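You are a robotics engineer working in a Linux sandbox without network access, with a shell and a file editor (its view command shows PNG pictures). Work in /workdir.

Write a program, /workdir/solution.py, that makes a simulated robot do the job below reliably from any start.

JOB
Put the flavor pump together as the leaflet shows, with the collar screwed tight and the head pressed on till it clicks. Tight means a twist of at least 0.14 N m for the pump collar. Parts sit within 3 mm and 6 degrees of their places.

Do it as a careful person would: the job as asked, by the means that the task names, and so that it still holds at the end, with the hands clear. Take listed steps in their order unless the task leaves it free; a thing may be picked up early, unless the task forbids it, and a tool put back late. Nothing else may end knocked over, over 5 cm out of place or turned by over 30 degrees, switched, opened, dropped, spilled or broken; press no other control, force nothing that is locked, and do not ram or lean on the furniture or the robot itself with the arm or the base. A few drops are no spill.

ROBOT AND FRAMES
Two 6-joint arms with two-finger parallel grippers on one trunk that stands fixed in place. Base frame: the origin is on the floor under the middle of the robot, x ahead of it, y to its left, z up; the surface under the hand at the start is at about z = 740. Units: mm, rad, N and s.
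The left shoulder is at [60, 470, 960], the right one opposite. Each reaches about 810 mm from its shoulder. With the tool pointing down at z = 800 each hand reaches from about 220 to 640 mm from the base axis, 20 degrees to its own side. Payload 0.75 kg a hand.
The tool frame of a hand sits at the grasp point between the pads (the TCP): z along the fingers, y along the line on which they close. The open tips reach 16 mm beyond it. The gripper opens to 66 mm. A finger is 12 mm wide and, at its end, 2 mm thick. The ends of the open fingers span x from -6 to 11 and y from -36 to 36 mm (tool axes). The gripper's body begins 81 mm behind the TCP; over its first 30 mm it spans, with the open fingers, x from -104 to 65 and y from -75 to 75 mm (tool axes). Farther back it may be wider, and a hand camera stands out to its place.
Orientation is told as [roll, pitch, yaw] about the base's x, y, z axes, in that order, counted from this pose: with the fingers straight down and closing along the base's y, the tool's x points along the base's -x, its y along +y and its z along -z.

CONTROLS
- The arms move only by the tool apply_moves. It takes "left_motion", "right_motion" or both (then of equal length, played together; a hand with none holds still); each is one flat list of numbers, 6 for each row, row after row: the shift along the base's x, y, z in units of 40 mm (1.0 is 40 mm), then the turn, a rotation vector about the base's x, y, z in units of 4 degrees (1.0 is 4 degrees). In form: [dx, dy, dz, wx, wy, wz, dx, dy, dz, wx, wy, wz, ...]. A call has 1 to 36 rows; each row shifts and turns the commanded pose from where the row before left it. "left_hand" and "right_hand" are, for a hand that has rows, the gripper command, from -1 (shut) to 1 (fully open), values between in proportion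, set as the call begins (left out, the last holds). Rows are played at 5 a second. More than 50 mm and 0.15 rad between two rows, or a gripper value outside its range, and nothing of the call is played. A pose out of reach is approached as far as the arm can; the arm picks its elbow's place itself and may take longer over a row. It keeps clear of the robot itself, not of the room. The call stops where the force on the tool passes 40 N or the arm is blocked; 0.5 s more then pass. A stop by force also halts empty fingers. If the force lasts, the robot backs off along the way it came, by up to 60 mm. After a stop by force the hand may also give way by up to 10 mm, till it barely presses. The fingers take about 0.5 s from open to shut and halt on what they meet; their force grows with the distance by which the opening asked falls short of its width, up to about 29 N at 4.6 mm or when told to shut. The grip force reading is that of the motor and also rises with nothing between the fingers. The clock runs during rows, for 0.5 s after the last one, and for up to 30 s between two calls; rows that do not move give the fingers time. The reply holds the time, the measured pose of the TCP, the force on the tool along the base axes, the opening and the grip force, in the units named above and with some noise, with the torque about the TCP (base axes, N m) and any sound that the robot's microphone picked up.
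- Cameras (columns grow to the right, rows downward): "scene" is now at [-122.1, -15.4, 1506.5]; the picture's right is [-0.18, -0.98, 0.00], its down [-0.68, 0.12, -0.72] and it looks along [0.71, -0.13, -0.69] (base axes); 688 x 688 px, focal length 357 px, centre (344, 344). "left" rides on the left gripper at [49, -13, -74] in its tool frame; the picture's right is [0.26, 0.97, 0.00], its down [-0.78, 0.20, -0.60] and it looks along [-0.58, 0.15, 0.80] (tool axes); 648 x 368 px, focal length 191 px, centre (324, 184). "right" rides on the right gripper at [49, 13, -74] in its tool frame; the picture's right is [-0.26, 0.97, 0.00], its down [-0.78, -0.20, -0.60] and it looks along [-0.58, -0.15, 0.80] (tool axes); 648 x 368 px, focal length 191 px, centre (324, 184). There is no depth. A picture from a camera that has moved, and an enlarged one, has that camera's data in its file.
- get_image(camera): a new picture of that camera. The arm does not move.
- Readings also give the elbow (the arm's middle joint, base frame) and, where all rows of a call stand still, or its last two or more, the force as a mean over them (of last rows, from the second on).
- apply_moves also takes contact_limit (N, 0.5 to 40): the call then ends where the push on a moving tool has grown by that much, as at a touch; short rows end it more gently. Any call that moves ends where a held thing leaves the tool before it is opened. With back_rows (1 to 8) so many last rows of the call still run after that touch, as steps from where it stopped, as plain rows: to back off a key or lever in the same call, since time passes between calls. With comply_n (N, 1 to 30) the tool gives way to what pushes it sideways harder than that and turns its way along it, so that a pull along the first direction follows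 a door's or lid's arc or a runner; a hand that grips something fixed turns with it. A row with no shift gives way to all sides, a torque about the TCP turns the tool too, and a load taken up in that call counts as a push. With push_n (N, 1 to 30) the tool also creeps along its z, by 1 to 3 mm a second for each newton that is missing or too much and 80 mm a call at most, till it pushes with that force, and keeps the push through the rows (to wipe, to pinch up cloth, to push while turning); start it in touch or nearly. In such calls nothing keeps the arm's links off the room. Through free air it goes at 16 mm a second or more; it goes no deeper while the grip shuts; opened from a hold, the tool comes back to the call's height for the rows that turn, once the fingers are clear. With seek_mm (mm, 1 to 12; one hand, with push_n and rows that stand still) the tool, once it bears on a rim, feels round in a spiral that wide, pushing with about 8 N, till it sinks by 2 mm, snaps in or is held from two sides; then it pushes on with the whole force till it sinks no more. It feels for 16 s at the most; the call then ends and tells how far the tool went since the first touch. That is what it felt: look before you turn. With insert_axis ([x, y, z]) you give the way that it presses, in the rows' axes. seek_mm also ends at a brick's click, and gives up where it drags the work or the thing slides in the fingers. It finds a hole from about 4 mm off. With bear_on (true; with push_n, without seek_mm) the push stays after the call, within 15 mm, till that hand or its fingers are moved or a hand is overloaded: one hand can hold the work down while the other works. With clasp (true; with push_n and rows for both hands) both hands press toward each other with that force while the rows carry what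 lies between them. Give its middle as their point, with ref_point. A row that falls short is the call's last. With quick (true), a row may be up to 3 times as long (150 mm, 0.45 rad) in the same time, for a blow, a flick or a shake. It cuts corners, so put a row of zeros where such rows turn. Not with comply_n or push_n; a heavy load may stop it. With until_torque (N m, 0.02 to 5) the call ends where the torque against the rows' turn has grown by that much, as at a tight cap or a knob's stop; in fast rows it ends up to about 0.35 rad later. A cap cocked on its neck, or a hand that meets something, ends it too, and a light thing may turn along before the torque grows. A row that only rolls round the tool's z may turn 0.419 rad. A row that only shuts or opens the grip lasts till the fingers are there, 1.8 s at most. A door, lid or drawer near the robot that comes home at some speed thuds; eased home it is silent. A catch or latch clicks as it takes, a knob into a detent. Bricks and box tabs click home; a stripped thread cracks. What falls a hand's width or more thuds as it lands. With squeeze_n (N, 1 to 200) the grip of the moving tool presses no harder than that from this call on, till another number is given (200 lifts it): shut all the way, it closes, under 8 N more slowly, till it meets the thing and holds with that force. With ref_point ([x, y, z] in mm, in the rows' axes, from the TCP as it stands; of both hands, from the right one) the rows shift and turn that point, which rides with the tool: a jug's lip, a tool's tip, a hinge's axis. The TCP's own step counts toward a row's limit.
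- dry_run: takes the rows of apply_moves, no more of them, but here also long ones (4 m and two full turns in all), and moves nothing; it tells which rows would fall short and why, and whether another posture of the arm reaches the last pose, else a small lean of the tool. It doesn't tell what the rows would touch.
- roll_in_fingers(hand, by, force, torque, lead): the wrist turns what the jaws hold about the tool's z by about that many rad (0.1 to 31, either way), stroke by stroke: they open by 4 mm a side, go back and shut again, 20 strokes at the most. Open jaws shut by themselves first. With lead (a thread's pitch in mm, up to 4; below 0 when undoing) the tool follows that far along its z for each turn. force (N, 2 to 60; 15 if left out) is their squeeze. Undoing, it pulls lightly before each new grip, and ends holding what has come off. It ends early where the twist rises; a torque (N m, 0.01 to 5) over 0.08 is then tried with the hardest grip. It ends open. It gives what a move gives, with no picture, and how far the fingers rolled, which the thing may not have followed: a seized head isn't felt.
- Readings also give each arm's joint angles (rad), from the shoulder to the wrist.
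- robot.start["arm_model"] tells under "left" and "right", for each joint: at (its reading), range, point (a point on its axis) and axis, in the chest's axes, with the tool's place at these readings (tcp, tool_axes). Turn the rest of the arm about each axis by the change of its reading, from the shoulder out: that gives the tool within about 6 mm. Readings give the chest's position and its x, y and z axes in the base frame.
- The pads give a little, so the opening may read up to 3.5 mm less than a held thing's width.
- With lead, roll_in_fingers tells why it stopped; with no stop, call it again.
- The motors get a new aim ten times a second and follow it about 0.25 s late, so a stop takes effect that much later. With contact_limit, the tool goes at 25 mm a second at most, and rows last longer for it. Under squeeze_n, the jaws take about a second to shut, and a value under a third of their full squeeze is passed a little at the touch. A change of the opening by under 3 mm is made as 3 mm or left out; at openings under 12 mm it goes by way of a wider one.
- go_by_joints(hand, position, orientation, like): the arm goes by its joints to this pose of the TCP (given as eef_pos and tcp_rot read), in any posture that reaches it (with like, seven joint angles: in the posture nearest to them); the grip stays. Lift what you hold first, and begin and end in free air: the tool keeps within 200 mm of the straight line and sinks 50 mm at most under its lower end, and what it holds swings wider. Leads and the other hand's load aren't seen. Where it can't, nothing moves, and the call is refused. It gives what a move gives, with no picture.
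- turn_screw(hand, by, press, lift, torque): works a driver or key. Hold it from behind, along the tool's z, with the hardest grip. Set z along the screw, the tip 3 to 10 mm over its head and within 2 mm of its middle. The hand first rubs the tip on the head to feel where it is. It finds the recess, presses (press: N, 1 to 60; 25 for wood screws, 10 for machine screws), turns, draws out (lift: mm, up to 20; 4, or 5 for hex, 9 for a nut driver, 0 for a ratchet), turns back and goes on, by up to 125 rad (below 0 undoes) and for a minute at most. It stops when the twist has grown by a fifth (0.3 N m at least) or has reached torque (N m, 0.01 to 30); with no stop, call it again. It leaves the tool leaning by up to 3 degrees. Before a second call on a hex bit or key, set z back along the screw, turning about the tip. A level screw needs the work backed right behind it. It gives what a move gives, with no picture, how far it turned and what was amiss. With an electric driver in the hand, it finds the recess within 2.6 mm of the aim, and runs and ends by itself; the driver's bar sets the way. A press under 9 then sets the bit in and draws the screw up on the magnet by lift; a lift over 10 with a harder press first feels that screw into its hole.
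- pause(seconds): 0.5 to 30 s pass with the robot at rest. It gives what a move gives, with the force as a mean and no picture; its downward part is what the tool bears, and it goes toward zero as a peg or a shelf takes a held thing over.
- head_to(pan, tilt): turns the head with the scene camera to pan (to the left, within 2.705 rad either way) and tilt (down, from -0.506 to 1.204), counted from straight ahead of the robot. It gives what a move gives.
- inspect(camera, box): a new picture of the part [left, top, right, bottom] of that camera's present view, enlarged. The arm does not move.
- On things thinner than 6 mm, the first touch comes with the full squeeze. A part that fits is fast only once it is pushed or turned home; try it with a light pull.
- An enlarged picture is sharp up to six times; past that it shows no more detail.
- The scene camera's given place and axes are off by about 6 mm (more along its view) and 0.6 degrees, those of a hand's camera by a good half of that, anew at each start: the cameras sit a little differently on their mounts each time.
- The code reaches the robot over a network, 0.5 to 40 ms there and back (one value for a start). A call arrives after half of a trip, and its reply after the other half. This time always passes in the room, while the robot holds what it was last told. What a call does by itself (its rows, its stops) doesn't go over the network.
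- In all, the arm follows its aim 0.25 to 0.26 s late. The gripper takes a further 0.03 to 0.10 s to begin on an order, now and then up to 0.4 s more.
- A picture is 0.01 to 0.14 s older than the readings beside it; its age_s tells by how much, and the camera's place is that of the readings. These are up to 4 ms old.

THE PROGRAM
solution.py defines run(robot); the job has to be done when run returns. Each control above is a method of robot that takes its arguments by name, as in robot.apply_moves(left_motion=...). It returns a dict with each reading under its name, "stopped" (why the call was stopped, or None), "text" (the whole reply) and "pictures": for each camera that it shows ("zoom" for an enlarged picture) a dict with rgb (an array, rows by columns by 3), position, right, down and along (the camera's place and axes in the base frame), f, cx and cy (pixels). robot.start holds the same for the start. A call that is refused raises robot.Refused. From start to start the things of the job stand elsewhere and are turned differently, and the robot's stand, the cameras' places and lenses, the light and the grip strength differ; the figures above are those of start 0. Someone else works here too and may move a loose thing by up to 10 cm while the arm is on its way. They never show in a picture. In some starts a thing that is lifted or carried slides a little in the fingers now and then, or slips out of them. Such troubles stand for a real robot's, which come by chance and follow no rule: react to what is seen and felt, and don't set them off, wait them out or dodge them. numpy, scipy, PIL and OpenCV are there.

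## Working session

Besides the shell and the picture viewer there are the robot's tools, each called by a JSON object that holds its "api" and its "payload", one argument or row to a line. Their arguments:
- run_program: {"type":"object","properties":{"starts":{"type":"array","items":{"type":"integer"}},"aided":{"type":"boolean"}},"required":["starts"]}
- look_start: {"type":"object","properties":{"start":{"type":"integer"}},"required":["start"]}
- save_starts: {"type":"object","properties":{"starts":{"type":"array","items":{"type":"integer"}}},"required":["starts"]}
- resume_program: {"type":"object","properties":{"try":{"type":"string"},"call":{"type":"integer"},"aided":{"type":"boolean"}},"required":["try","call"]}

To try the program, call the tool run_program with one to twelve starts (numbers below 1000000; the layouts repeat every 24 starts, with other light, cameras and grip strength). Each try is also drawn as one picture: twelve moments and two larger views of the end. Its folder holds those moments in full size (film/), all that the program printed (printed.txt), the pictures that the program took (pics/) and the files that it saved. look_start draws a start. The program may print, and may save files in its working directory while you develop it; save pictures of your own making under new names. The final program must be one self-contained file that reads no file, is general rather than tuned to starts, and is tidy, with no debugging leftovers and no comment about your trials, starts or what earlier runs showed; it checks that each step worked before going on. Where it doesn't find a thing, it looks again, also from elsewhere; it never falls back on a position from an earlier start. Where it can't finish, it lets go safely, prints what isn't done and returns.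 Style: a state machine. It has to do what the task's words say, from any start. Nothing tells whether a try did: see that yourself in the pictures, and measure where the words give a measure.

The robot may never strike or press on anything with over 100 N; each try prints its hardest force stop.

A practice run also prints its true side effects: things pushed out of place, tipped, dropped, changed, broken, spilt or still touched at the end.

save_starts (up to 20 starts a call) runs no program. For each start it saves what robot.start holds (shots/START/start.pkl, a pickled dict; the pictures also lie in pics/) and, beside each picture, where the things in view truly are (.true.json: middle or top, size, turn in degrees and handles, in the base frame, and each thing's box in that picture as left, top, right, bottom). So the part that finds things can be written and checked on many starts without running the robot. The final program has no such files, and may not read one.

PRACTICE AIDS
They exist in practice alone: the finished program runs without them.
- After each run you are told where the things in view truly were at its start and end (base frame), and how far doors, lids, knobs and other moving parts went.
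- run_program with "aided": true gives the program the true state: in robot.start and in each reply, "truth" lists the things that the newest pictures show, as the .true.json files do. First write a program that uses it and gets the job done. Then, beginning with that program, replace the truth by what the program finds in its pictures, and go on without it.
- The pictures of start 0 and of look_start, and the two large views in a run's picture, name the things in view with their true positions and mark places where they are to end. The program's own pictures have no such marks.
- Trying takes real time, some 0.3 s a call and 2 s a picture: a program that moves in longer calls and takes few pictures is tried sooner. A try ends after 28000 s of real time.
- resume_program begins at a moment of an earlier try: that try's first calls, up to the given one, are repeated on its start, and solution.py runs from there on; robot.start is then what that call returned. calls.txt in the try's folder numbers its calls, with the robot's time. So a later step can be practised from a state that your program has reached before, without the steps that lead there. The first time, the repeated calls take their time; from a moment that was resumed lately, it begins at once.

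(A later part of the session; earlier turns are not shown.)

```bash
cd /workdir/dev; cat cell.py scan.py
```

```text
WORK_X = (230, 720)
WORK_YS = ((-470, -150), (-160, 100), (90, 380))
STAND_VIEWS = ((0.0, 0.38, 60, 925), (0.7, 0.52, 70, 925), (-0.6, 0.56, 80, 925), (0.1, 0.7, 150, 935))


def heading_to(arm, point):
    way = point - arm.kin.shoulder
    return np.arctan2(way[1], way[0])


class Cell:
    """The robot with its cameras and what it knows of the things."""

    def __init__(self, robot):
        self.link = Link(robot)
        self.arms = [Arm(self.link, "left"), Arm(self.link, "right")]
        self.cameras = {arm: HandCamera(self.link, arm) for arm in self.arms}
        self.scene = SceneCamera(self.link)
        self.stand = Thing("stand", STAND, GREY, symmetry=2 * np.pi)
        self.block = Thing("drying block", BLOCK, BROWN, symmetry=np.pi)
        self.collar = Thing("collar", COLLAR, BLACK, [Grip(22, 45, 4)])
        self.head = Thing("head", HEAD, BLACK, [Grip(24, 34, 4)], 2 * np.pi)
        self.ring = Thing("dose ring", RING, RED, [Grip(8, 22, 12, low=True)])
        self.jar = Thing("jar", JAR, CLEAR, [Grip(99, 36, 8)], np.pi / 2, 0.3)
        self.cup = Thing("cup", CUP, STEEL, [Grip(40, 46, 4, squeeze=10)], likeness=0.47)
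        self.barrel = Thing("barrel", BARREL, WHITE, [Grip(105.5, 25, 11)], likeness=0.35)
        self.ball = Thing("ball", BALL, STEEL, [Grip(6, 12, 14.5, low=True, steepest=30)], likeness=0.3)
        self.spring = Thing("spring", SPRING, STEEL, [Grip(30, 17.6, 6)], likeness=0.2)
        self.plunger = Thing("plunger", PLUNGER, WHITE, [Grip(52, 10, 5), Grip(64, 10, 5)])
        self.things = [self.stand, self.block, self.collar, self.head, self.ring, self.jar, self.cup,
                       self.barrel, self.ball, self.spring, self.plunger]
        self.wells = {self.barrel: pose([-70, 0, 6]), self.spring: pose([-20, 0, 22]),
                      self.plunger: pose([25, 0, 23]), self.ball: pose([70, 0, 30])}
        for part in self.wells:
            part.base = self.block

    def other(self, arm):
        return self.arms[1 - self.arms.index(arm)]

    def load(self, arm):
        return next((thing for thing in self.things if thing.holder is arm), None)

    def riders(self, base):
        return [thing for thing in self.things if thing.base is base]

    def obstacles(self, *without):
        return [(t.shape, t.pose) for t in self.things if t.pose is not None and t.holder is None and t not in without]

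    def note(self, thing, place):
        """Takes down a thing's pose; what sits on it goes along."""
        for rider in self.riders(thing):
            self.note(rider, place @ (self.wells[rider] if thing is self.block else inv(thing.pose) @ rider.pose))
        thing.pose = place

    # Moving about

    def bulk(self, arm):
        """Points of a hand and of what it holds, in the tool's frame."""
        part = self.load(arm)
        return np.vstack([hand_points(arm.gap()), *([apply(part.pose, part.shape.skin)] if part else [])])

    def room(self, arm, tool):
        return clearance(apply(tool, self.bulk(arm)), self.obstacles()).min()

    def travel(self, arm, tool):
        goal = arm.solve(tool)
        path = None if goal is None else route(arm, goal, self.bulk(arm), self.obstacles() + [(HAND, self.other(arm).tool())])
        if path is None:
            raise Setback(f"the {arm.side} arm found no free way")
        if not arm.follow(path):
            raise Setback(f"the {arm.side} arm was stopped")

    def lifted(self, arm, tool, room):
        """The pose tool, raised as far as it takes to give the hand that much room."""
        return next((t for t in (shifted(tool, UP * up) for up in range(0, 150, 6)) if self.room(arm, t) >= room), tool)

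    def rest(self, *arms):
        for arm in arms:
            side = np.sign(arm.kin.shoulder[1])
            tool = pose([370, 400 * side, 1030], tool_axes(-0.2 * side, 0.25))
            if np.linalg.norm(arm.tool()[:3, 3] - tool[:3, 3]) > 50:
                self.travel(arm, tool)

    def station(self, arm, eyes, obstacles):
        """Takes the hand's camera to the best of some (cost, place, tool axes); False if none will do."""
        options, points = [], hand_points(66)
        for cost, eye, axes in eyes:
            tool = pose(eye - axes @ self.cameras[arm].mount[:3, 3], axes)
            room = clearance(apply(tool, points), self.obstacles() + obstacles).min()
            cost += 0.3 * strain(arm, arm.solve(tool)) + (max(40 - room, 0) / 8) ** 2
            options.append((cost if room > 18 else np.inf, tool))
        cost, tool = min(options, key=lambda option: option[0])
        if np.isfinite(cost) and np.abs(between(arm.tool(), tool) / np.repeat([25, 0.15], 3)).max() > 1:
            self.travel(arm, tool)
        if np.isfinite(cost) and arm.gap() < 60:
            arm.grip(66)
        return np.isfinite(cost)

    def watch(self, arm, target, busy):
        """Sets a hand up to look at the point target from the side, across the other hand's pose busy."""
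        eyes = []
        for swing, distance in product(np.radians([0, -15, 15, -30, 30, -45, 45]), (190, 220, 250, 290)):
            heading = heading_to(arm, target) + swing
            across = np.cos(heading - np.arctan2(busy[1, 2], busy[0, 2]))
            eye = target - distance * (about(2, heading) @ about(1, 0.52))[:, 0]
            eyes.append((distance / 60 + 6 * across ** 2, eye, tool_axes(heading, 0.6)))
        return self.station(arm, eyes, [(HAND, shifted(busy, UP * up)) for up in (0, 60)])

    def peer(self, arm, target):
        """Sets a hand's camera straight over the point target, to look down past the fingers."""
        camera, eyes = self.cameras[arm], []
        fingers = np.vstack(Fingers(66).spread(FINGER_POINTS)) - camera.mount[:3, 3]
        for swing, tilt, roll in product((-0.4, 0, 0.4), np.arange(0.4, 1.2, 0.15), np.arange(-3, 3.1, 0.25)):
            axes = tool_axes(heading_to(arm, target) + swing, tilt) @ about(2, roll)
            pixel = camera.whole.pixels(-100 * (axes @ camera.mount[:3, :3])[2])
            if np.hypot(*(fingers @ axes.T)[:, :2].T).min() > 12 and (np.abs(pixel / camera.whole.size - 0.5) < 0.38).all():
                eyes += [(tilt, target + UP * height, axes) for height in (135, 160)]
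        return self.station(arm, eyes, [(HAND, self.other(arm).tool())])

    # Looking

    def shoot(self, arm, points, margin=1.15):
        """A picture from a hand, with what the other hand hides masked out."""
        for a in self.arms:
            a.park()
        picture = self.cameras[arm].shoot(points, margin)
        picture.arm, picture.tools = arm, {a: a.tool() for a in self.arms}
        other = self.other(arm)
        frame = inv(picture.pose) @ picture.tools[other]
        if frame[2, 3] > 70:
            Fingers(other.gap()).block(picture, frame, 2.5)
        return picture

    def scene_views(self):
        self.rest(*self.arms)
        return [Overview(self.scene.shoot(np.array(box(WORK_X, np.add(ys, (-70, 70)), (TABLE, TABLE + 60))), 1.0), WORK_X, ys)
                for ys in WORK_YS]

    def hand_views(self):
        """The table once more, from the hands that are free."""
        views = []
        for arm in self.arms:
            side = np.sign(arm.kin.shoulder[1])
            for x, y in ((230, 90), (330, 300), (400, 80)) if self.load(arm) is None else ():
                self.travel(arm, pose([x, y * side, 1060], tool_axes(-0.3 * side, 0.1)))
                views.append(Overview(self.shoot(arm, None), (x + 20, x + 320), (y * side - 180, y * side + 180), 120))
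            self.rest(arm)
        return views

    def find(self, thing, views):
        """Checks that a thing is where it was, and else looks for it all over the table."""
        if thing.pose is not None:
            rating, place = confirm(views, thing, thing.pose)
            RATINGS.append((thing.name, "confirm", rating))
            if rating > 1:
                return True
        attitudes = [spun(yaw) for yaw in thing.turns(np.radians(5))]
        rating, place = pick_out(views, thing, attitudes, self.obstacles(thing, *self.riders(thing)))
        RATINGS.append((thing.name, "search", rating))
        if rating > 1 and thing is self.block:
            place = max((place, place @ spun(np.pi)), key=lambda p: sum(
                confirm(views, part, p @ self.wells[part])[0] for part in self.riders(thing) if part.tint is WHITE))
        if rating > 1:
            SAY("  found", thing.name, rating, place[:3, 3], np.degrees(yaw_of(place))) if thing.pose is not None else None
            self.note(thing, place)
        return rating > 1

    def survey(self, things, needed):
        """Finds the things on the table. Those that are needed are also sought from the hands; returns the missing."""
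        views = self.scene_views()
        missing = [thing for thing in things if not self.find(thing, views)]
        missing = [thing for thing in missing if not self.find(thing, views) and thing in needed]
        views = self.hand_views() if missing else []
        return [thing for thing in missing if not self.find(thing, views)]

    def frames(self, picture, view, things, poses):
        for thing, place in zip(things, poses):
            if thing.holder is None:
                yield view @ place
            elif thing.holder is picture.arm:
                yield inv(self.cameras[picture.arm].mount) @ place
            else:
                yield view @ picture.tools[thing.holder] @ place

    def refine(self, pictures, spreads, lead):
        """Fits things to pictures, in the frame of the arm lead. spreads: each thing's doubt round its pivot.

        Returns for each thing its fitted pose and how well its outline fits each picture.
        """
        things = list(spreads)
        rest = [t for t in self.things if t.pose is not None and t not in things and not t.shape.clear]
        doubts = [[0.25] * 3 + [0.0015] * 3 if p.arm is lead else [1.5] * 3 + [0.005] * 3 for p in pictures]
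        spread = np.concatenate(list(spreads.values()) + doubts)
        fixed = [list(zip([t.shape for t in rest], self.frames(p, inv(p.pose), rest, [t.pose for t in rest]))) for p in pictures]

        def poses(x):
            return [t.pose @ t.pivot @ nudge(x[6 * k:6 * k + 6]) @ inv(t.pivot) for k, t in enumerate(things)]

        def sightings(x):
            found, places = [], poses(x)
            for k, picture in enumerate(pictures, len(things)):
                frames = list(self.frames(picture, inv(picture.pose @ nudge(x[6 * k:6 * k + 6])), things, places))
                for thing, frame in zip(things, frames):
                    screens = [(t.shape, f) for t, f in zip(things, frames) if t is not thing and not t.shape.clear]
                    found.append((picture, thing.shape, frame, screens + fixed[k - len(things)]))
            return found

        results = [fit(sightings, spread, start, (5, 3, 2, 1.3, 1.0)) for start in (catch(sightings, spread), None)]
        x, _, shares = max(results, key=lambda r: np.nan_to_num(r[2]).sum())
        SHOW(things, sightings(x), shares, x)
        return dict(zip(things, zip(poses(x), shares.reshape(len(pictures), len(things)).T)))

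    def study(self, thing, arm, doubt, earlier=()):
        """Takes the pose of a thing at rest from a new picture and earlier ones of the same hand."""
        picture = self.shoot(arm, thing.skin(), 1.2 + 2.5 * doubt / thing.shape.radius)
        thing.pivot = pose(thing.shape.middle, thing.pose[:3, :3].T)
        spread = [doubt, doubt, 2, 0.01, 0.01, 0.06 if thing.symmetry else 1e-6]
        place, shares = self.refine([*earlier, picture], {thing: spread}, arm)[thing]
        if not shares[-1] > thing.likeness:
            raise Setback(f"the {thing.name} isn't where it was")
        axes = about(2, yaw_of(place @ inv(thing.pose))) @ thing.pose[:3, :3]
        self.note(thing, pose(apply(place, thing.shape.middle) - axes @ thing.shape.middle, axes))
        return picture

    def in_barrel(self, part):
        """Looks down the barrel for the ball or the spring, whose steel stands out from its white."""
        barrel, mouth = self.barrel, UP * 110
        for arm in sorted(self.arms, key=lambda a: np.linalg.norm(a.kin.shoulder - barrel.pose[:3, 3])):
            self.rest(self.other(arm))
            if self.peer(arm, apply(barrel.pose, mouth)):
                break
        picture = self.shoot(arm, apply(barrel.pose, mouth + box((-22, 22), (-22, 22), (0,))))
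        barrel.pivot = pose(mouth)
        place, shares = self.refine([picture], {barrel: [3, 3, 1.5, 0.01, 0.01, 1e-6]}, arm)[barrel]

        def brightness(rings):
            points = np.vstack([BALL.solids[0].rim(radius, z, 0.3 * radius)[0] for radius, z in rings])
            return picture.sample(picture.pixels(apply(inv(picture.pose) @ place, points))[None])[0, :, 0]

        rings = [(1, 44), (2.5, 44), (4, 44)] if part is self.ball else [(8, 60), (8, 70), (8, 80), (8, 88)]
        steel = np.mean(np.abs(brightness(rings) - np.median(brightness([(15, 97)]))) > 0.23)
        SAY("  steel", steel)
        return shares[0] > barrel.likeness and steel > 0.3

    def calibrate(self):
        """Finds how the cameras sit and how the joints' readings are off, from views of the stand."""
        views, first, stand = [], self.stand.pose, self.stand.pose
        for arm in self.arms:
            camera, pictures = self.cameras[arm], []
            for swing, tilt, back, height in STAND_VIEWS:
                axes = tool_axes(heading_to(arm, first[:3, 3]) + swing, tilt)
                tools = [pose([*first[:2, 3] - d * unit(axes[:2, 2]), height], axes) for d in range(back, back + 150, 10)]
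                self.travel(arm, next((t for t in tools if strain(arm, arm.solve(t)) < 12), tools[-1]))
                pictures.append(camera.shoot(mask=False))
            self.rest(arm)
            camera.find_mount(pictures)
            for picture in pictures:
                tool, covariance, share = resect(picture, arm.tool(picture.joints), camera.mount, stand)
                RATINGS.append(("stand", "resect", share))
                if share > self.stand.likeness:
                    views.append((arm, picture.joints, inv(stand) @ tool, covariance))
                    stand, misses = find_offsets(self.arms, views, stand)
        picture = self.scene.shoot(self.stand.skin(), 2.5)
        x, _, shares = fit(lambda x: [(picture, STAND, inv(picture.pose) @ first @ nudge(x))], [3, 3, 0.1, 1e-4, 1e-4, 0.02])
        SAY("  calibrated", len(views), misses if views else None, stand[:2, 3] - first[:2, 3], shares, x[:2])
        if len(views) < 7 or misses.max() > 4 or not shares[0] > 0.8 * self.stand.likeness:
            raise Setback("the views of the stand don't agree")
        self.scene.pose = stand @ inv(first) @ self.scene.pose
        x = fit(lambda x: [(picture, STAND, inv(self.scene.pose @ nudge(x)) @ stand)], [6, 6, 12, 0.008, 0.008, 0.008])[0]
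        self.scene.pose, self.stand.pose = self.scene.pose @ nudge(x), stand

    # Handling

    def approach(self, part, arm, local):
        """Brings the open hand over a part, looking on the way. local: the tool's pose in the part's frame."""
        if arm.gap() < 60:
            arm.grip(66)
        tool = part.pose @ local
        over = part.skin()[:, 2].max() + 20 - tool[2, 3]
        back = -unit(tool[:3, 2] * [1, 1, 0])
        self.travel(arm, self.lifted(arm, shifted(tool, UP * (over + 35) + back * 35), 20))
        if part.base is self.block:
            self.study(self.block, arm, 6)
        picture = self.study(part, arm, 2.5 if part.base is self.block else 6)
        self.travel(arm, self.lifted(arm, shifted(part.pose @ local, UP * over + back * 10), 6))
        self.study(part, arm, 2.5, [picture])
        return over

    def take(self, part, plan):
        """Closes the fingers on a part, without lifting it."""
        arm, grip, point = plan.arm, plan.grip, plan.grip.point
        over = self.approach(part, arm, plan.take)
        tool = part.pose @ plan.take
        arm.grip(grip.opening)
        arm.settle(shifted(tool, UP * over), point, 1.5, 4)
        arm.slide(shifted(tool, UP * 8))
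        arm.settle(shifted(tool, UP * 8), point, 0.7, 3)
        arm.sink(shifted(tool, UP * (-6 if grip.low else 1)), point, steer=20, force=2.5)
        before = arm.miss(tool, point)
        if before[2] < -6:
            raise Setback(f"the fingers didn't get down round the {part.name}")
        gap = arm.grip(0, squeeze_n=grip.squeeze)
        SAY("  gripped", before[:3], gap)
        if not -4.5 < gap - grip.width < 9:
            raise Setback(f"the fingers missed the {part.name}")
        held = inv(arm.tool()) @ tool @ inv(plan.leave)
        held[1, 3] -= apply(held, UP * grip.height)[1]
        part.holder, part.grip, part.base, part.pose = arm, grip, None, held

    def holds(self, part):
        return part.holder.gap() > part.grip.width - 7

    def in_hand(self, part, wide):
        """The doubt about a held part's pose: it may slide along the pads and turn about their normal."""
        if not self.holds(part):
            raise Setback(f"the {part.name} has slipped out of the fingers")
        part.pivot = pose(UP * part.grip.height, about(2, np.arctan2(-part.pose[1, 0], part.pose[1, 1])))
        return [3, 0.5, 3, 0.012, 0.08, 0.04] if wide else [1.2, 0.4, 1.2, 0.01, 0.03, 0.02]

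    def let_go(self, arm, opening):
        part = self.load(arm)
        if part:
            part.pose, part.holder = part.place(), None
        arm.grip(opening)
        arm.slide(shifted(arm.tool(), UP * 25 - arm.tool()[:3, 2] * 20))

    def suit(self, part, goal):
        """Picks, among a held part's like turns, the one that its arm leaves best at goal; returns the cost."""
        arm = part.holder
        turns = np.arange(0, 2 * np.pi - 1e-6, part.symmetry or np.radians(10))
        costs = [hold_cost(arm, part.grip, goal @ inv(part.pose @ spun(a)), self.obstacles()) for a in turns]
        part.pose = part.pose @ spun(turns[np.argmin(costs)])
        return min(costs)
class Overview:
    """A picture of the table, made ready to be searched for things. xs, ys: the part that it is to cover."""

    STEP = 3.0

    def __init__(self, picture, xs, ys, piece=1000):
        self.picture, self.view = picture, inv(picture.pose)
        self.pieces = [((x, min(x + piece, xs[1])), (y, min(y + piece, ys[1])))
                       for x in np.arange(*xs, piece) for y in np.arange(*ys, piece)]
        self.open = (picture.blocked == 0).astype(np.float32)
        self.edges = [m * self.open for m in picture.edge_maps(2.0)]
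        spots, here = self.spots(xs, ys), np.zeros((1, 3))
        tones = self.gather(spots, [picture.tone], here)[self.gather(spots, [self.open], here) > 0]
        self.tint = picture.tone - (np.median(tones, axis=0) if len(tones) else 0)

    def spots(self, xs, ys):
        x, y = np.meshgrid(np.arange(*xs, self.STEP), np.arange(*ys, self.STEP))
        return np.dstack([x, y, np.full(x.shape, TABLE)])

    def gather(self, spots, images, points):
        """For each spot, the mean of what the images hold where the points lie from that spot."""
        picture = self.picture
        lens = np.array([[picture.f, 0, picture.centre[0]], [0, picture.f, picture.centre[1]], [0, 0, 1]])
        return sum(cv2.warpPerspective(image, lens @ np.column_stack([self.view[:3, :2] * self.STEP, seen]),
                                       spots.shape[1::-1], flags=cv2.WARP_INVERSE_MAP)
                   for image, seen in zip(images, apply(self.view, points + spots[0, 0]))) / len(points)

    def search(self, thing, attitudes, obstacles=(), pieces=None):
        """For each piece, the free spot and the attitude that suit the thing's outline and colour best."""
        mean, spread = np.float32(thing.tint)
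        colour = self.open / (1 + (((self.tint - mean) / spread) ** 2).sum(2) / 3) ** 2
        for piece in pieces or self.pieces:
            spots, best = self.spots(*piece), (0.0, None)
            free = np.ones(spots.shape[:2])
            for shape, place in obstacles:
                free *= shape.distance(apply(inv(place), spots + UP * 8)) > 3
            for attitude in attitudes:
                points, _, normals = self.picture.contour(thing.shape, self.view @ shifted(attitude, spots.mean((0, 1))))
                if len(points) >= 8:
                    every = len(points) // 70 + 1
                    edges = [self.edges[k] for k in directions(normals[::every])]
                    inside = apply(attitude, thing.shape.inside)
                    scores = free * self.gather(spots, edges, apply(attitude, points[::every]))
                    scores *= np.sqrt(self.gather(spots, [colour] * len(inside), inside))
                    if scores.max() > best[0]:
                        best = scores.max(), shifted(attitude, spots.reshape(-1, 3)[scores.argmax()])
            yield best

    def settle(self, thing, place):
        """The pose, slid and turned on the table till the outline fits best, and how well it fits."""
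        def moved(x):
            return pose(place[:3, 3] + [x[0], x[1], 0], about(2, x[2]) @ place[:3, :3])

        x, _, shares = fit(lambda x: [(self.picture, thing.shape, self.view @ moved(x))], [4, 4, 0.08], widths=(3, 2, 1.3, 1.0))
        return moved(x), np.nan_to_num(shares[0])


def pick_out(overviews, thing, attitudes, obstacles=(), pieces=None):
    """The best match of a thing in some overviews: its rating, which is over 1 for a true one, and its pose."""
    found = [(*match, view) for view in overviews for match in view.search(thing, attitudes, obstacles, pieces)]
    best = (0.0, None)
    for score, place, view in sorted(found, key=lambda match: -match[0])[:3]:
        if score > 0.1:
            place, share = view.settle(thing, place)
            best = max(best, (np.sqrt(score * share) / (0.8 * thing.likeness), place), key=lambda match: match[0])
    return best


def confirm(overviews, thing, place, reach=9):
    """The like, for a thing that is thought to be at about this pose."""
    x, y = place[:2, 3]
    piece = ((x - reach, x + reach + 1), (y - reach, y + reach + 1))
    return pick_out(overviews, thing, [shifted(place, [-x, -y, -TABLE])], pieces=[piece])
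```

```bash
cd /workdir/dev; cat world.py arm.py shapes.py
```

```text
def lattice(corners, step):
    """Points through the hull of some corners, about step apart."""
    corners = np.array(corners, float)
    t = np.linspace(0, 1, 40)[:, None, None, None]
    points = (corners[:, None] * t + corners[None] * (1 - t)).reshape(-1, 3)
    return np.vstack([corners, points[np.unique(np.round(points / step), axis=0, return_index=True)[1]]])


def box(xs, ys, zs):
    return [(x, y, z) for x in xs for y in ys for z in zs]


HAND_BOXES = [box((30, 68), (-32, 32), (-62, -105)), box((-35, 35), (-75, 75), (-81, -111)),
              box((-104, 38), (-40, 40), (-105, -200))]
HAND_POINTS = np.vstack([lattice(b, 22) for b in HAND_BOXES])
FINGER_POINTS = np.vstack([lattice(Fingers.HULLS[0], 7), lattice(Fingers.HULLS[1], 14)])
HAND = Shape([Loft([(10, -81), (10, 17)], core=(18, 52)), Loft([(20, -230), (20, -62)], core=(66, 55), at=(-18, 0, 0))])


def hand_points(gap):
    return np.vstack([*Fingers(gap).spread(FINGER_POINTS), HAND_POINTS])


class Thing:
    """A thing of the job. Its pose is in the room or, while it is held, in its holder's tool frame.

    symmetry: the turn after which it is the same again, 0 if it is round. likeness: the least share of its
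    outline that shows in a picture. base: the thing that it sits on, None for the table.
    """

    def __init__(self, name, shape, tint, grips=(), symmetry=0.0, likeness=0.5):
        self.name, self.shape, self.tint, self.grips = name, shape, tint, grips
        self.symmetry, self.likeness = symmetry, likeness
        self.pose = self.base = self.holder = self.grip = None
        self.pivot = np.eye(4)

    def place(self):
        return self.pose if self.holder is None else self.holder.tool() @ self.pose

    def skin(self):
        return apply(self.place(), self.shape.skin)

    def turns(self, step):
        return np.arange(0, self.symmetry - 1e-6, step) if self.symmetry else [0.0]


class Grip:
    """The fingers close on width at height on a part's axis, which crosses the pads at depth along them.

    A low grip is taken with the fingertips on the surface that the part stands on.
    """

    def __init__(self, height, width, depth, low=False, squeeze=200, steepest=70):
        self.height, self.width, self.point = height, width, np.array([2.0, 0, depth])
        self.low, self.squeeze, self.steepest, self.opening = low, squeeze, steepest, min(width + 14, 66)

    def tool(self, spin, tilt):
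        return pose(UP * self.height, tool_axes(spin, tilt)) @ pose(-self.point)


def clearance(points, obstacles, floor=TABLE):
    """Each point's distance from the table, the leaflet behind the work and the obstacles."""
    room = np.minimum(points[:, 2] - floor, 720 + 0.25 * (points[:, 2] - TABLE) - points[:, 0])
    for shape, place in obstacles:
        near = np.linalg.norm(points - apply(place, shape.middle), axis=1) < shape.radius + 40
        if near.any():
            room[near] = np.minimum(room[near], shape.distance(apply(inv(place), points[near])))
    return np.minimum(room, 40)


def strain(arm, q):
    """How badly a posture suits fine work; infinite where the arm can't take it."""
    if q is None or q[2] < 0.62 or q[4] < 0.25 or (np.abs(q - arm.kin.limits.mean(1)) > np.ptp(arm.kin.limits, axis=1) / 2 - 0.12).any():
        return np.inf
    stretch = 1 / np.sin(min(q[2] - arm.kin.crook, np.pi / 2)) - 1
    return (stretch / 0.25) ** 2 + (max(0.55 - q[4], 0) / 0.15) ** 2 + (q[3] / 1.3) ** 4 + (q[5] / 2.0) ** 4


def route(arm, goal, points, obstacles, margin=18.0):
    """Joint postures to goal that keep the hand's points clear: straight if it can be, else over the top."""
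    start = arm.joints()

    def room(q):
        return clearance(apply(arm.tool(q), points), obstacles).min()

    def raised(q, height):
        up = arm.solve(shifted(arm.tool(q), UP * min(height, 60)))
        up, left = (q, height) if up is None or up[2] < 0.6 or up[4] < 0.22 else (up, max(height - 60, 0))
        return [up, up - [0, left / 600, 0, 0, 0, 0]]

    def spaced(corners):
        for a, b in zip(corners, corners[1:]):
            count = int(np.abs(b - a).max() / 0.04) + 1
            yield from (a + (b - a) * (k + 1) / count for k in range(count))

    ends = [(arm.tool(q)[:3, 3], room(q)) for q in (start, goal)]
    best, most = None, -np.inf
    for first, last in ((0, 0), (40, 0), (0, 40), (40, 40), (90, 30), (30, 90), (90, 90), (160, 60), (60, 160), (170, 170), (260, 260)):
        path = list(spaced([start, *raised(start, first), *raised(goal, last)[::-1], goal]))
        spare = np.inf
        for q in path:
            place = arm.tool(q)[:3, 3]
            need = min(margin, *(have - 2 + 0.25 * np.hypot(*(place - end)[:2]) for end, have in ends))
            spare = min(spare, room(q) - need)
            if spare < min(most, 0):
                break
        if spare >= 0:
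            return path
        if spare > most:
            best, most = path, spare
    return best if most > -margin / 2 else None


SPINS = np.radians(np.arange(-180, 180, 10))
TILTS = np.radians(np.arange(10, 71, 5))


def hold_cost(arm, grip, tool, obstacles, rise=50):
    """How badly it suits an arm to come down to the pose tool with its fingers a little open."""
    cost = strain(arm, arm.solve(tool))
    if cost < 30:
        cost = max(cost, strain(arm, arm.solve(shifted(tool, UP * rise))))
    if cost < 30:
        points = hand_points(grip.opening)
        grace = (12 if grip.low else 7) * np.clip((points[:, 2] + 30) / 40, 0, 1)
        room = min((clearance(apply(shifted(tool, UP * up), points), obstacles) + grace).min() for up in (0, 20, 40))
        if room > 5:
            return cost + (max(16 - room, 0) / 4) ** 2
    return np.inf


def hold_costs(arm, part, place, grip, obstacles, rise=50):
    """The cost of holding a part at place, by tilt and spin of the hand."""
    costs = np.full((len(TILTS), len(SPINS)), np.inf)
    for i, j in np.ndindex(costs.shape):
        local = grip.tool(SPINS[j], TILTS[i])
        cost = hold_cost(arm, grip, place @ local, obstacles, rise)
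        if np.isfinite(cost) and part.shape.distance(apply(local, hand_points(grip.opening))).min() > 1.5:
            costs[i, j] = cost
    return costs


class Plan:
    """One way to carry a part to goal: the tool's pose in the part's frame as it takes it and as it leaves it."""

    def __init__(self, cost, arm, grip, take, leave, goal):
        self.cost, self.arm, self.grip, self.take, self.leave, self.goal = cost, arm, grip, take, leave, goal


class Planner:
    """Finds ways to carry one part between places."""

    def __init__(self, arms, part, obstacles):
        self.arms, self.part, self.obstacles, self.known = arms, part, obstacles, {}

    def costs(self, arm, grip, place, rise):
        key = (arm, grip, place.tobytes())
            self.known[key] = hold_costs(arm, self.part, place, grip, self.obstacles, rise)

    def carry(self, start, goal, rise=40):
        """The cheapest way with one grip of one hand, which comes down to goal from rise above it."""
        alike = np.abs(wrap(SPINS[:, None] - SPINS, self.part.symmetry or SPINS[1] - SPINS[0])) < 0.01
        best = Plan(np.inf, *[None] * 5)
        for arm, (rank, grip) in product(self.arms, enumerate(self.part.grips)):
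            takes, leaves = self.costs(arm, grip, start, 50), self.costs(arm, grip, goal, rise)
            for t in np.flatnonzero(TILTS <= np.radians(grip.steepest)):
                u = leaves.min(1).argmin() if self.part.shape is BALL else t
                base = rank + (1.8 * np.degrees(TILTS[t]) / grip.steepest) ** 2
                total = np.where(alike, base + takes[t][:, None] + leaves[u], np.inf)
                i, j = np.unravel_index(total.argmin(), total.shape)
                if total[i, j] < best.cost:
                    best = Plan(total[i, j], arm, grip, grip.tool(SPINS[i], TILTS[t]), grip.tool(SPINS[j], TILTS[u]), goal)
        return best

    def free_spots(self):
        """Poses on the table, near both arms, in which the part can be stood."""
        for x, y, yaw in product((340, 400, 460), range(-180, 181, 60), self.part.turns(np.pi / 2)):
            spot = on_table(x, y, yaw)
            if clearance(apply(spot, self.part.shape.skin), self.obstacles, floor=0).min() > 20:
                yield spot

    def first_leg(self, start, goal, rise):
        """The way straight to goal or, where that is awkward, to a spot from which it goes on more easily."""
        best = self.carry(start, goal, rise)
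        least = best.cost - 5
        for spot in self.free_spots() if least > 9 else ():
            first = self.carry(start, spot)
            cost = max(first.cost, self.carry(spot, goal, rise).cost)
            if cost < least:
                best, least = first, cost
        return best


def plan_swing(arms, part, grip, obstacles):
    """The arm, the tilt and the range of spins with which a part is best turned where it sits."""
    options = []
    for arm in arms:
        costs = hold_costs(arm, part, part.pose, grip, obstacles, rise=10)
        for t, first, count in product(range(len(TILTS)), range(len(SPINS)), (3, 4, 5, 6)):
            worst = costs[t].take(range(first, first + count + 1), mode="wrap").max()
            options.append((worst + 3 * TILTS[t] + 20 / count, arm, TILTS[t], SPINS[first] + np.radians([10 * count, 0])))
    cost, *swing = min(options, key=lambda option: option[0])
    SAY("  swing", swing[0].side, cost, np.degrees(swing[1]), np.degrees(swing[2]))
    if not np.isfinite(cost):
        raise Setback(f"no hand can turn the {part.name}")
    return swing
TOOL_SHIFT = pose([0.9, 0.4, -2.2])
FRICTION = np.array([1.6, 0, 4.0, 0, 1.0, 0]) * 1e-3
SAG = {1: -0.009, -1: -0.038}
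SLACK = np.array([0.3, 0.3, 1.5, 0.015, 0.015, 0.015])


def jacobian(point, points, lines):
    return np.vstack([np.cross(lines, point - points).T, lines.T])


class Setback(Exception):
    """Something didn't come off."""


class Link:
    """The robot, with its newest readings."""

    def __init__(self, robot):
        self.robot, self.readings = robot, dict(robot.start)

    def __call__(self, control, **arguments):
        reply = getattr(self.robot, control)(**arguments)
        self.readings.update(reply)
        return reply


class Arm:
    """One arm. Poses are true poses: the readings corrected by the joints' offsets."""

    def __init__(self, link, side):
        self.link, self.side = link, side
        self.kin = Kinematics(link.readings["arm_model"][side], np.round(link.readings["chest position"]))
        self.offsets = np.zeros(6)
        self.lag = np.array([0, 0, -0.005, 0, -0.002, 0])
        self.sag = dict(SAG)
        self.anchor()

    def reading(self, name):
        return self.link.readings[f"{self.side}_{name}"]

    def read_pose(self):
        return pose(self.reading("eef_pos"), Rotation.from_euler("xyz", self.reading("tcp_rot")).as_matrix() @ TOOL_DOWN)

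    def joints(self):
        """Joint readings, sharpened by the finer reading of the tool's place."""
        q = np.delete(self.reading("joint angles"), 2)
        tool, points, lines = self.kin.chain(q)
        weights = np.repeat([1 / 150, 1.0], 3)
        slopes = jacobian(tool[:3, 3], points, lines) * weights[:, None]
        miss = between(tool, self.read_pose()) * weights
        return q + np.linalg.solve(slopes.T @ slopes + 0.02 * np.eye(6), slopes.T @ miss)

    def tool(self, q=None):
        return self.kin.forward((self.joints() if q is None else q) + self.offsets) @ TOOL_SHIFT

    def solve(self, tool):
        q = self.kin.inverse(tool @ inv(TOOL_SHIFT))
        return None if q is None else q - self.offsets

    def anchor(self):
        """Gives the robot an aim that holds the arm where it is, so that its aim is known from here on."""
        self.way = np.zeros(6)
        self.aim = self.lead(self.joints(), self.way)
        tool = self.kin.forward(self.aim)
        try:
            self.link("go_by_joints", hand=self.side, position=tool[:3, 3].tolist(), like=self.reading("joint angles"),
                      orientation=Rotation.from_matrix(tool[:3, :3] @ TOOL_DOWN).as_euler("xyz").tolist())
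        except self.link.robot.Refused:
            self.aim = self.joints()

    def lever(self, q):
        """How far the wrist is out from the shoulder, in units of its usual reach."""
        return np.hypot(*(self.kin.chain(q)[1][3] - self.kin.shoulder)[:2]) / 550

    def lead(self, q, way):
        """The aim that holds the joints at q when they have come the given way."""
        aim = q + self.lag + way * FRICTION
        aim[1] = q[1] + np.interp(way[1], [-1, 1], [self.sag[-1], self.sag[1]]) * self.lever(q)
        return aim

    def learn(self, before):
        """Takes the joints' lag behind their aim from a move through free air."""
        q = self.joints()
        self.lag = np.clip(self.lag + 0.4 * (self.aim - q - self.way * FRICTION - self.lag), -0.018, 0.012)
        if abs(self.way[1]) == 1:
            way = int(self.way[1])
            sag = (self.aim[1] - q[1]) / self.lever(q)
            if (q[1] - before[1]) * way > 0.003 or (sag - self.sag[way]) * way > 0:
                self.sag[way] = np.clip((sag + self.sag[way]) / 2, SAG[way] - 0.012, SAG[way] + 0.012)

    def push(self):
        """The upward force on the tool, as the shoulder feels it."""
        tool, points, lines = self.kin.chain(self.joints())
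        slope = jacobian(tool[:3, 3], points, lines)[:, 1]
        return slope @ np.append(self.reading("wrist_force"), 1000 * np.array(self.reading("torque"))) / slope[2]

    def play(self, aims, **options):
        """Sends joint aims as rows; False where the robot stopped short."""
        steps = [self.aim]
        for aim in aims:
            way = between(self.kin.forward(steps[-1]), self.kin.forward(aim))
            count = int(max(np.linalg.norm(way[:3]) / 42, np.linalg.norm(way[3:]) / 0.13)) + 1
            steps += list(np.linspace(steps[-1], aim, count + 1)[1:])
        for first in range(0, len(steps) - 1, 36):
            batch = steps[first:first + 37]
            poses = [self.kin.forward(q) for q in batch]
            rows = np.array([between(a, b) for a, b in zip(poses, poses[1:])]) / np.repeat([40, np.radians(4)], 3)
            reply = self.link("apply_moves", **{f"{self.side}_motion": rows.ravel().tolist()}, **options)
            if reply["stopped"] or "out of reach" in reply["text"]:
                SAY("  stop", self.side, reply["stopped"], "reach" if "out of reach" in reply["text"] else "", self.tool()[:3, 3], self.gap())
                self.anchor()
                return False
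            self.aim = batch[-1]
        return True

    def follow(self, path, speed=1.0):
        """Runs through joint postures in even rows, leading each joint by its sag and its friction."""
        aims, last = [self.aim], self.joints()
        for q in path:
            self.way = np.clip(self.way + (q - last) / 0.003, -1, 1)
            aims += [self.lead(last + 0.1 * (q - last), self.way), self.lead(q, self.way)]
            last = q
        aims = np.array(aims)
        places = np.array([self.kin.forward(q)[:3, 3] for q in aims])
        turns = np.abs(np.diff(aims, axis=0))
        lengths = np.maximum.reduce([np.linalg.norm(np.diff(places, axis=0), axis=1) / 25,
                                     turns.max(1) / 0.07, turns.sum(1) / 0.14, np.full(len(turns), 1e-6)])
        marks = np.append(0, np.cumsum(lengths)) / speed
        times = np.linspace(0, marks[-1], int(marks[-1]) + 2)[1:]
        rows = np.column_stack([np.interp(times, marks, column) for column in aims.T])
        return self.play([*rows, rows[-1]])

    def line(self, start, goal):
        """Postures along a straight line, or None where it leaves the reach."""
        way = between(start, goal)
        count = int(max(np.linalg.norm(way[:3]) / 10, np.linalg.norm(way[3:]) / 0.05)) + 1
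        path = [self.solve(pose(start[:3, 3] + t * way[:3], turn(t * way[3:]) @ start[:3, :3]))
                for t in np.linspace(0, 1, count + 1)[1:]]
        return None if any(q is None for q in path) else path

    def slide(self, goal, speed=0.4):
        path = self.line(self.tool(), goal)
        if path is None or not self.follow(path, speed):
            raise Setback(f"the {self.side} arm was stopped")

    def park(self):
        """Eases the shoulder to the middle of its friction, where it doesn't creep."""
        if self.way[1]:
            self.way[1] = 0
            aim = self.aim.copy()
            aim[1] = self.lead(self.joints(), self.way)[1]
            self.play([aim, aim])

    def miss(self, goal, point):
        return between(self.tool() @ pose(point), goal @ pose(point))

    def joint_step(self, move, point, resting=()):
        """The turns that give a point of the tool a small move, without the resting joints."""
        q = self.joints()
        slopes = jacobian(apply(self.tool(q), point), *self.kin.chain(q + self.offsets)[1:]) / SLACK[:, None]
        slopes[:, list(resting)] = 0
        return np.linalg.solve(slopes.T @ slopes + np.eye(6) / 0.03 ** 2, slopes.T @ (move / SLACK))

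    def jog(self, move, point, resting=()):
        step = self.joint_step(move, point, resting)
        way = np.where(np.abs(step) > 2e-4, np.sign(step), self.way * (np.arange(6) != 1))
        aim = self.aim + step + (way - self.way) * FRICTION
        if way[1] != self.way[1]:
            aim[1] = self.lead(self.joints() + step, way * 0.85)[1]
        self.way = way
        return self.play([aim, aim])

    def settle(self, goal, point=(0, 0, 0), level=0.5, height=1.2, rounds=14):
        """Brings a point of the tool to where it is in the pose goal, in free air."""
        for _ in range(rounds):
            miss, before = self.miss(goal, point), self.joints()
            off, turned = np.hypot(*miss[:2]), np.abs(miss[3:]).max()
            TRACE.append([0, *miss[:3], self.push(), self.way[1], 1e3 * (self.aim - before)[1], 1e3 * self.sag[1], 1e3 * self.sag[-1], self.lever(before)])
            if off < level and abs(miss[2]) < height and turned < 0.015:
                break
            resting = [0] * int(off < 1.5 and turned < 0.02) + [1] * int(abs(miss[2]) < height)
            gain = 0.55 if off < 1.5 else 0.85
            if not self.jog(miss * [gain, gain, 0.85, 0.4, 0.4, 0.4], point, resting):
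                raise Setback(f"the {self.side} arm was stopped")
            self.learn(before)

    def sink(self, goal, point=(0, 0, 0), steer=0.0, force=3.5):
        """Lowers a point of the tool to where it is in goal, or till it presses with force.

        It is steered closely for the first steer mm and loosely after that. Returns the height that is left.
        """
        top = -self.miss(goal, point)[2]
        for _ in range(int(max(top, 0) / 2) + 15):
            miss = self.miss(goal, point)
            TRACE.append([1, *miss[:3], self.push(), self.way[1], 1e3 * (self.aim - self.joints())[1], *self.reading("wrist_force")])
            if miss[2] > -0.7 or self.push() > force:
                break
            closely = top + miss[2] < steer
            gain = 0.5 if closely else 0.4 * max(1 - 1.5 / max(np.hypot(*miss[:2]), 0.1), 0)
            drop = min(2.0 if closely else 3.0, max(-miss[2], 1.5))
            if not self.jog(np.array([*miss[:2] * gain, -drop, 0, 0, 0]), point):
                raise Setback(f"the {self.side} arm was stopped")
        return -self.miss(goal, point)[2]

    def bear_down(self, goal, point, force):
        """Presses straight down towards goal, with up to force; True once something has clicked."""
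        for _ in range(45):
            miss = self.miss(goal, point)
            TRACE.append([2, *miss[:3], self.push(), *np.degrees(miss[3:]), self.gap()])
            if miss[2] > 0 or self.push() > force:
                break
            aim = self.aim + self.joint_step(np.array([*miss[:2] * 0.6, -3.0, *miss[3:] * 0.4]), point)
            went_on = self.play([aim, aim])
            if any(sound in self.link.readings["text"] for sound in ("snap", "click")):
                return True
            if not went_on:
                break
        return False

    def relax(self):
        """Takes the load off all joints."""
        self.way = np.zeros(6)
        aim = self.lead(self.joints(), self.way)
        self.play([*np.linspace(self.aim, aim, 6)[1:], aim])

    def gap(self):
        return self.reading("finger_gap")

    def grip(self, gap, **options):
        self.park()
        self.play([self.aim] * 5, **{f"{self.side}_hand": float(np.clip(gap / 33 - 1, -1, 1))}, **options)
        return self.gap()
TABLE = 740.0

STAND = Shape([Loft([(12, 0), (12, 30)], rims=[1], core=(43, 73), sides=False)],
              [Loft([(4, 8), (4, 30)], rims=[1], core=(25.5, 25.5), at=(0, 42.5, 0), sides=False),
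               Loft([(21.5, 20), (21.5, 30)], rims=[1], at=(0, -34.7, 0), sides=False)])
BLOCK = Shape([Loft([(6, 0), (6, 34)], rims=[0, 1], core=(89, 24))])
JAR = Shape([Loft([(6, 0), (6, 83)], rims=[0, 1], core=(22, 22)), Loft([(17.3, 83), (17.3, 105)], rims=[1])],
            [Loft([(14.2, 80), (14.2, 105)], rims=[1], sides=False)], clear=True)
BARREL = Shape([Loft([(4, 0), (4, 29), (12.5, 37.3), (12.5, 110)], rims=[2, 3]), Loft([(17.5, 94), (17.5, 97)], rims=[0, 1])],
               [Loft([(9.3, 40), (9.3, 109), (10.4, 110)], rims=[1], sides=False)])
BALL = Shape([Sphere(6.0)])
SPRING = Shape([Loft([(8.8, 0), (8.8, 37.6)], rims=[0, 1])], clear=True)
PLUNGER = Shape([Loft([(9, 0), (9, 13)], rims=[0, 1]), Loft([(5, 13), (5, 73), (4, 74)], rims=[2])])
COLLAR = Shape([Loft([(22.4, 0), (22.4, 34)], rims=[0, 1])],
               [Loft([(5.55, 0), (5.55, 33), (6.6, 34)], rims=[1, 2], sides=False)])
RING = Shape([Loft([(11, 0), (11, 14)], rims=[0, 1])],
             [Loft([(5.4, 0), (5.4, 13), (6.45, 14)], rims=[1, 2], sides=False)])
CUP = Shape([Loft([(19.5, 0), (23.5, 51.3)], rims=[0, 1])], [Loft([(18.5, 1), (22.4, 51.3)], rims=[1], sides=False)])
HEAD = Shape([Loft([(13.7, 0), (13.7, 14), (14.6, 14.1), (17, 25.8), (14, 28)], rims=[0, 3, 4]),
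              Loft([(3.55, 17), (3.55, 66)], at=(0, 0, 20.5), axes=about(0, np.pi / 2 + 0.03)),
              Loft([(3.55, 0), (3.55, 9)], rims=[0], at=(0, -77, 0))])

# Colours against the table's, as mean and spread of log brightness, red less green and green less blue.
GREY = ((-0.2, -0.12, -0.23), (0.25, 0.04, 0.05))
BROWN = ((-0.8, 0.13, -0.03), (0.25, 0.07, 0.08))
CLEAR = ((-0.2, -0.07, -0.09), (0.2, 0.035, 0.045))
WHITE = ((-0.08, -0.09, -0.17), (0.25, 0.05, 0.06))
STEEL = ((-0.33, -0.07, -0.17), (0.45, 0.08, 0.14))
BLACK = ((-1.0, -0.11, -0.24), (0.25, 0.06, 0.09))
RED = ((-0.66, 0.73, -0.14), (0.3, 0.2, 0.1))
```

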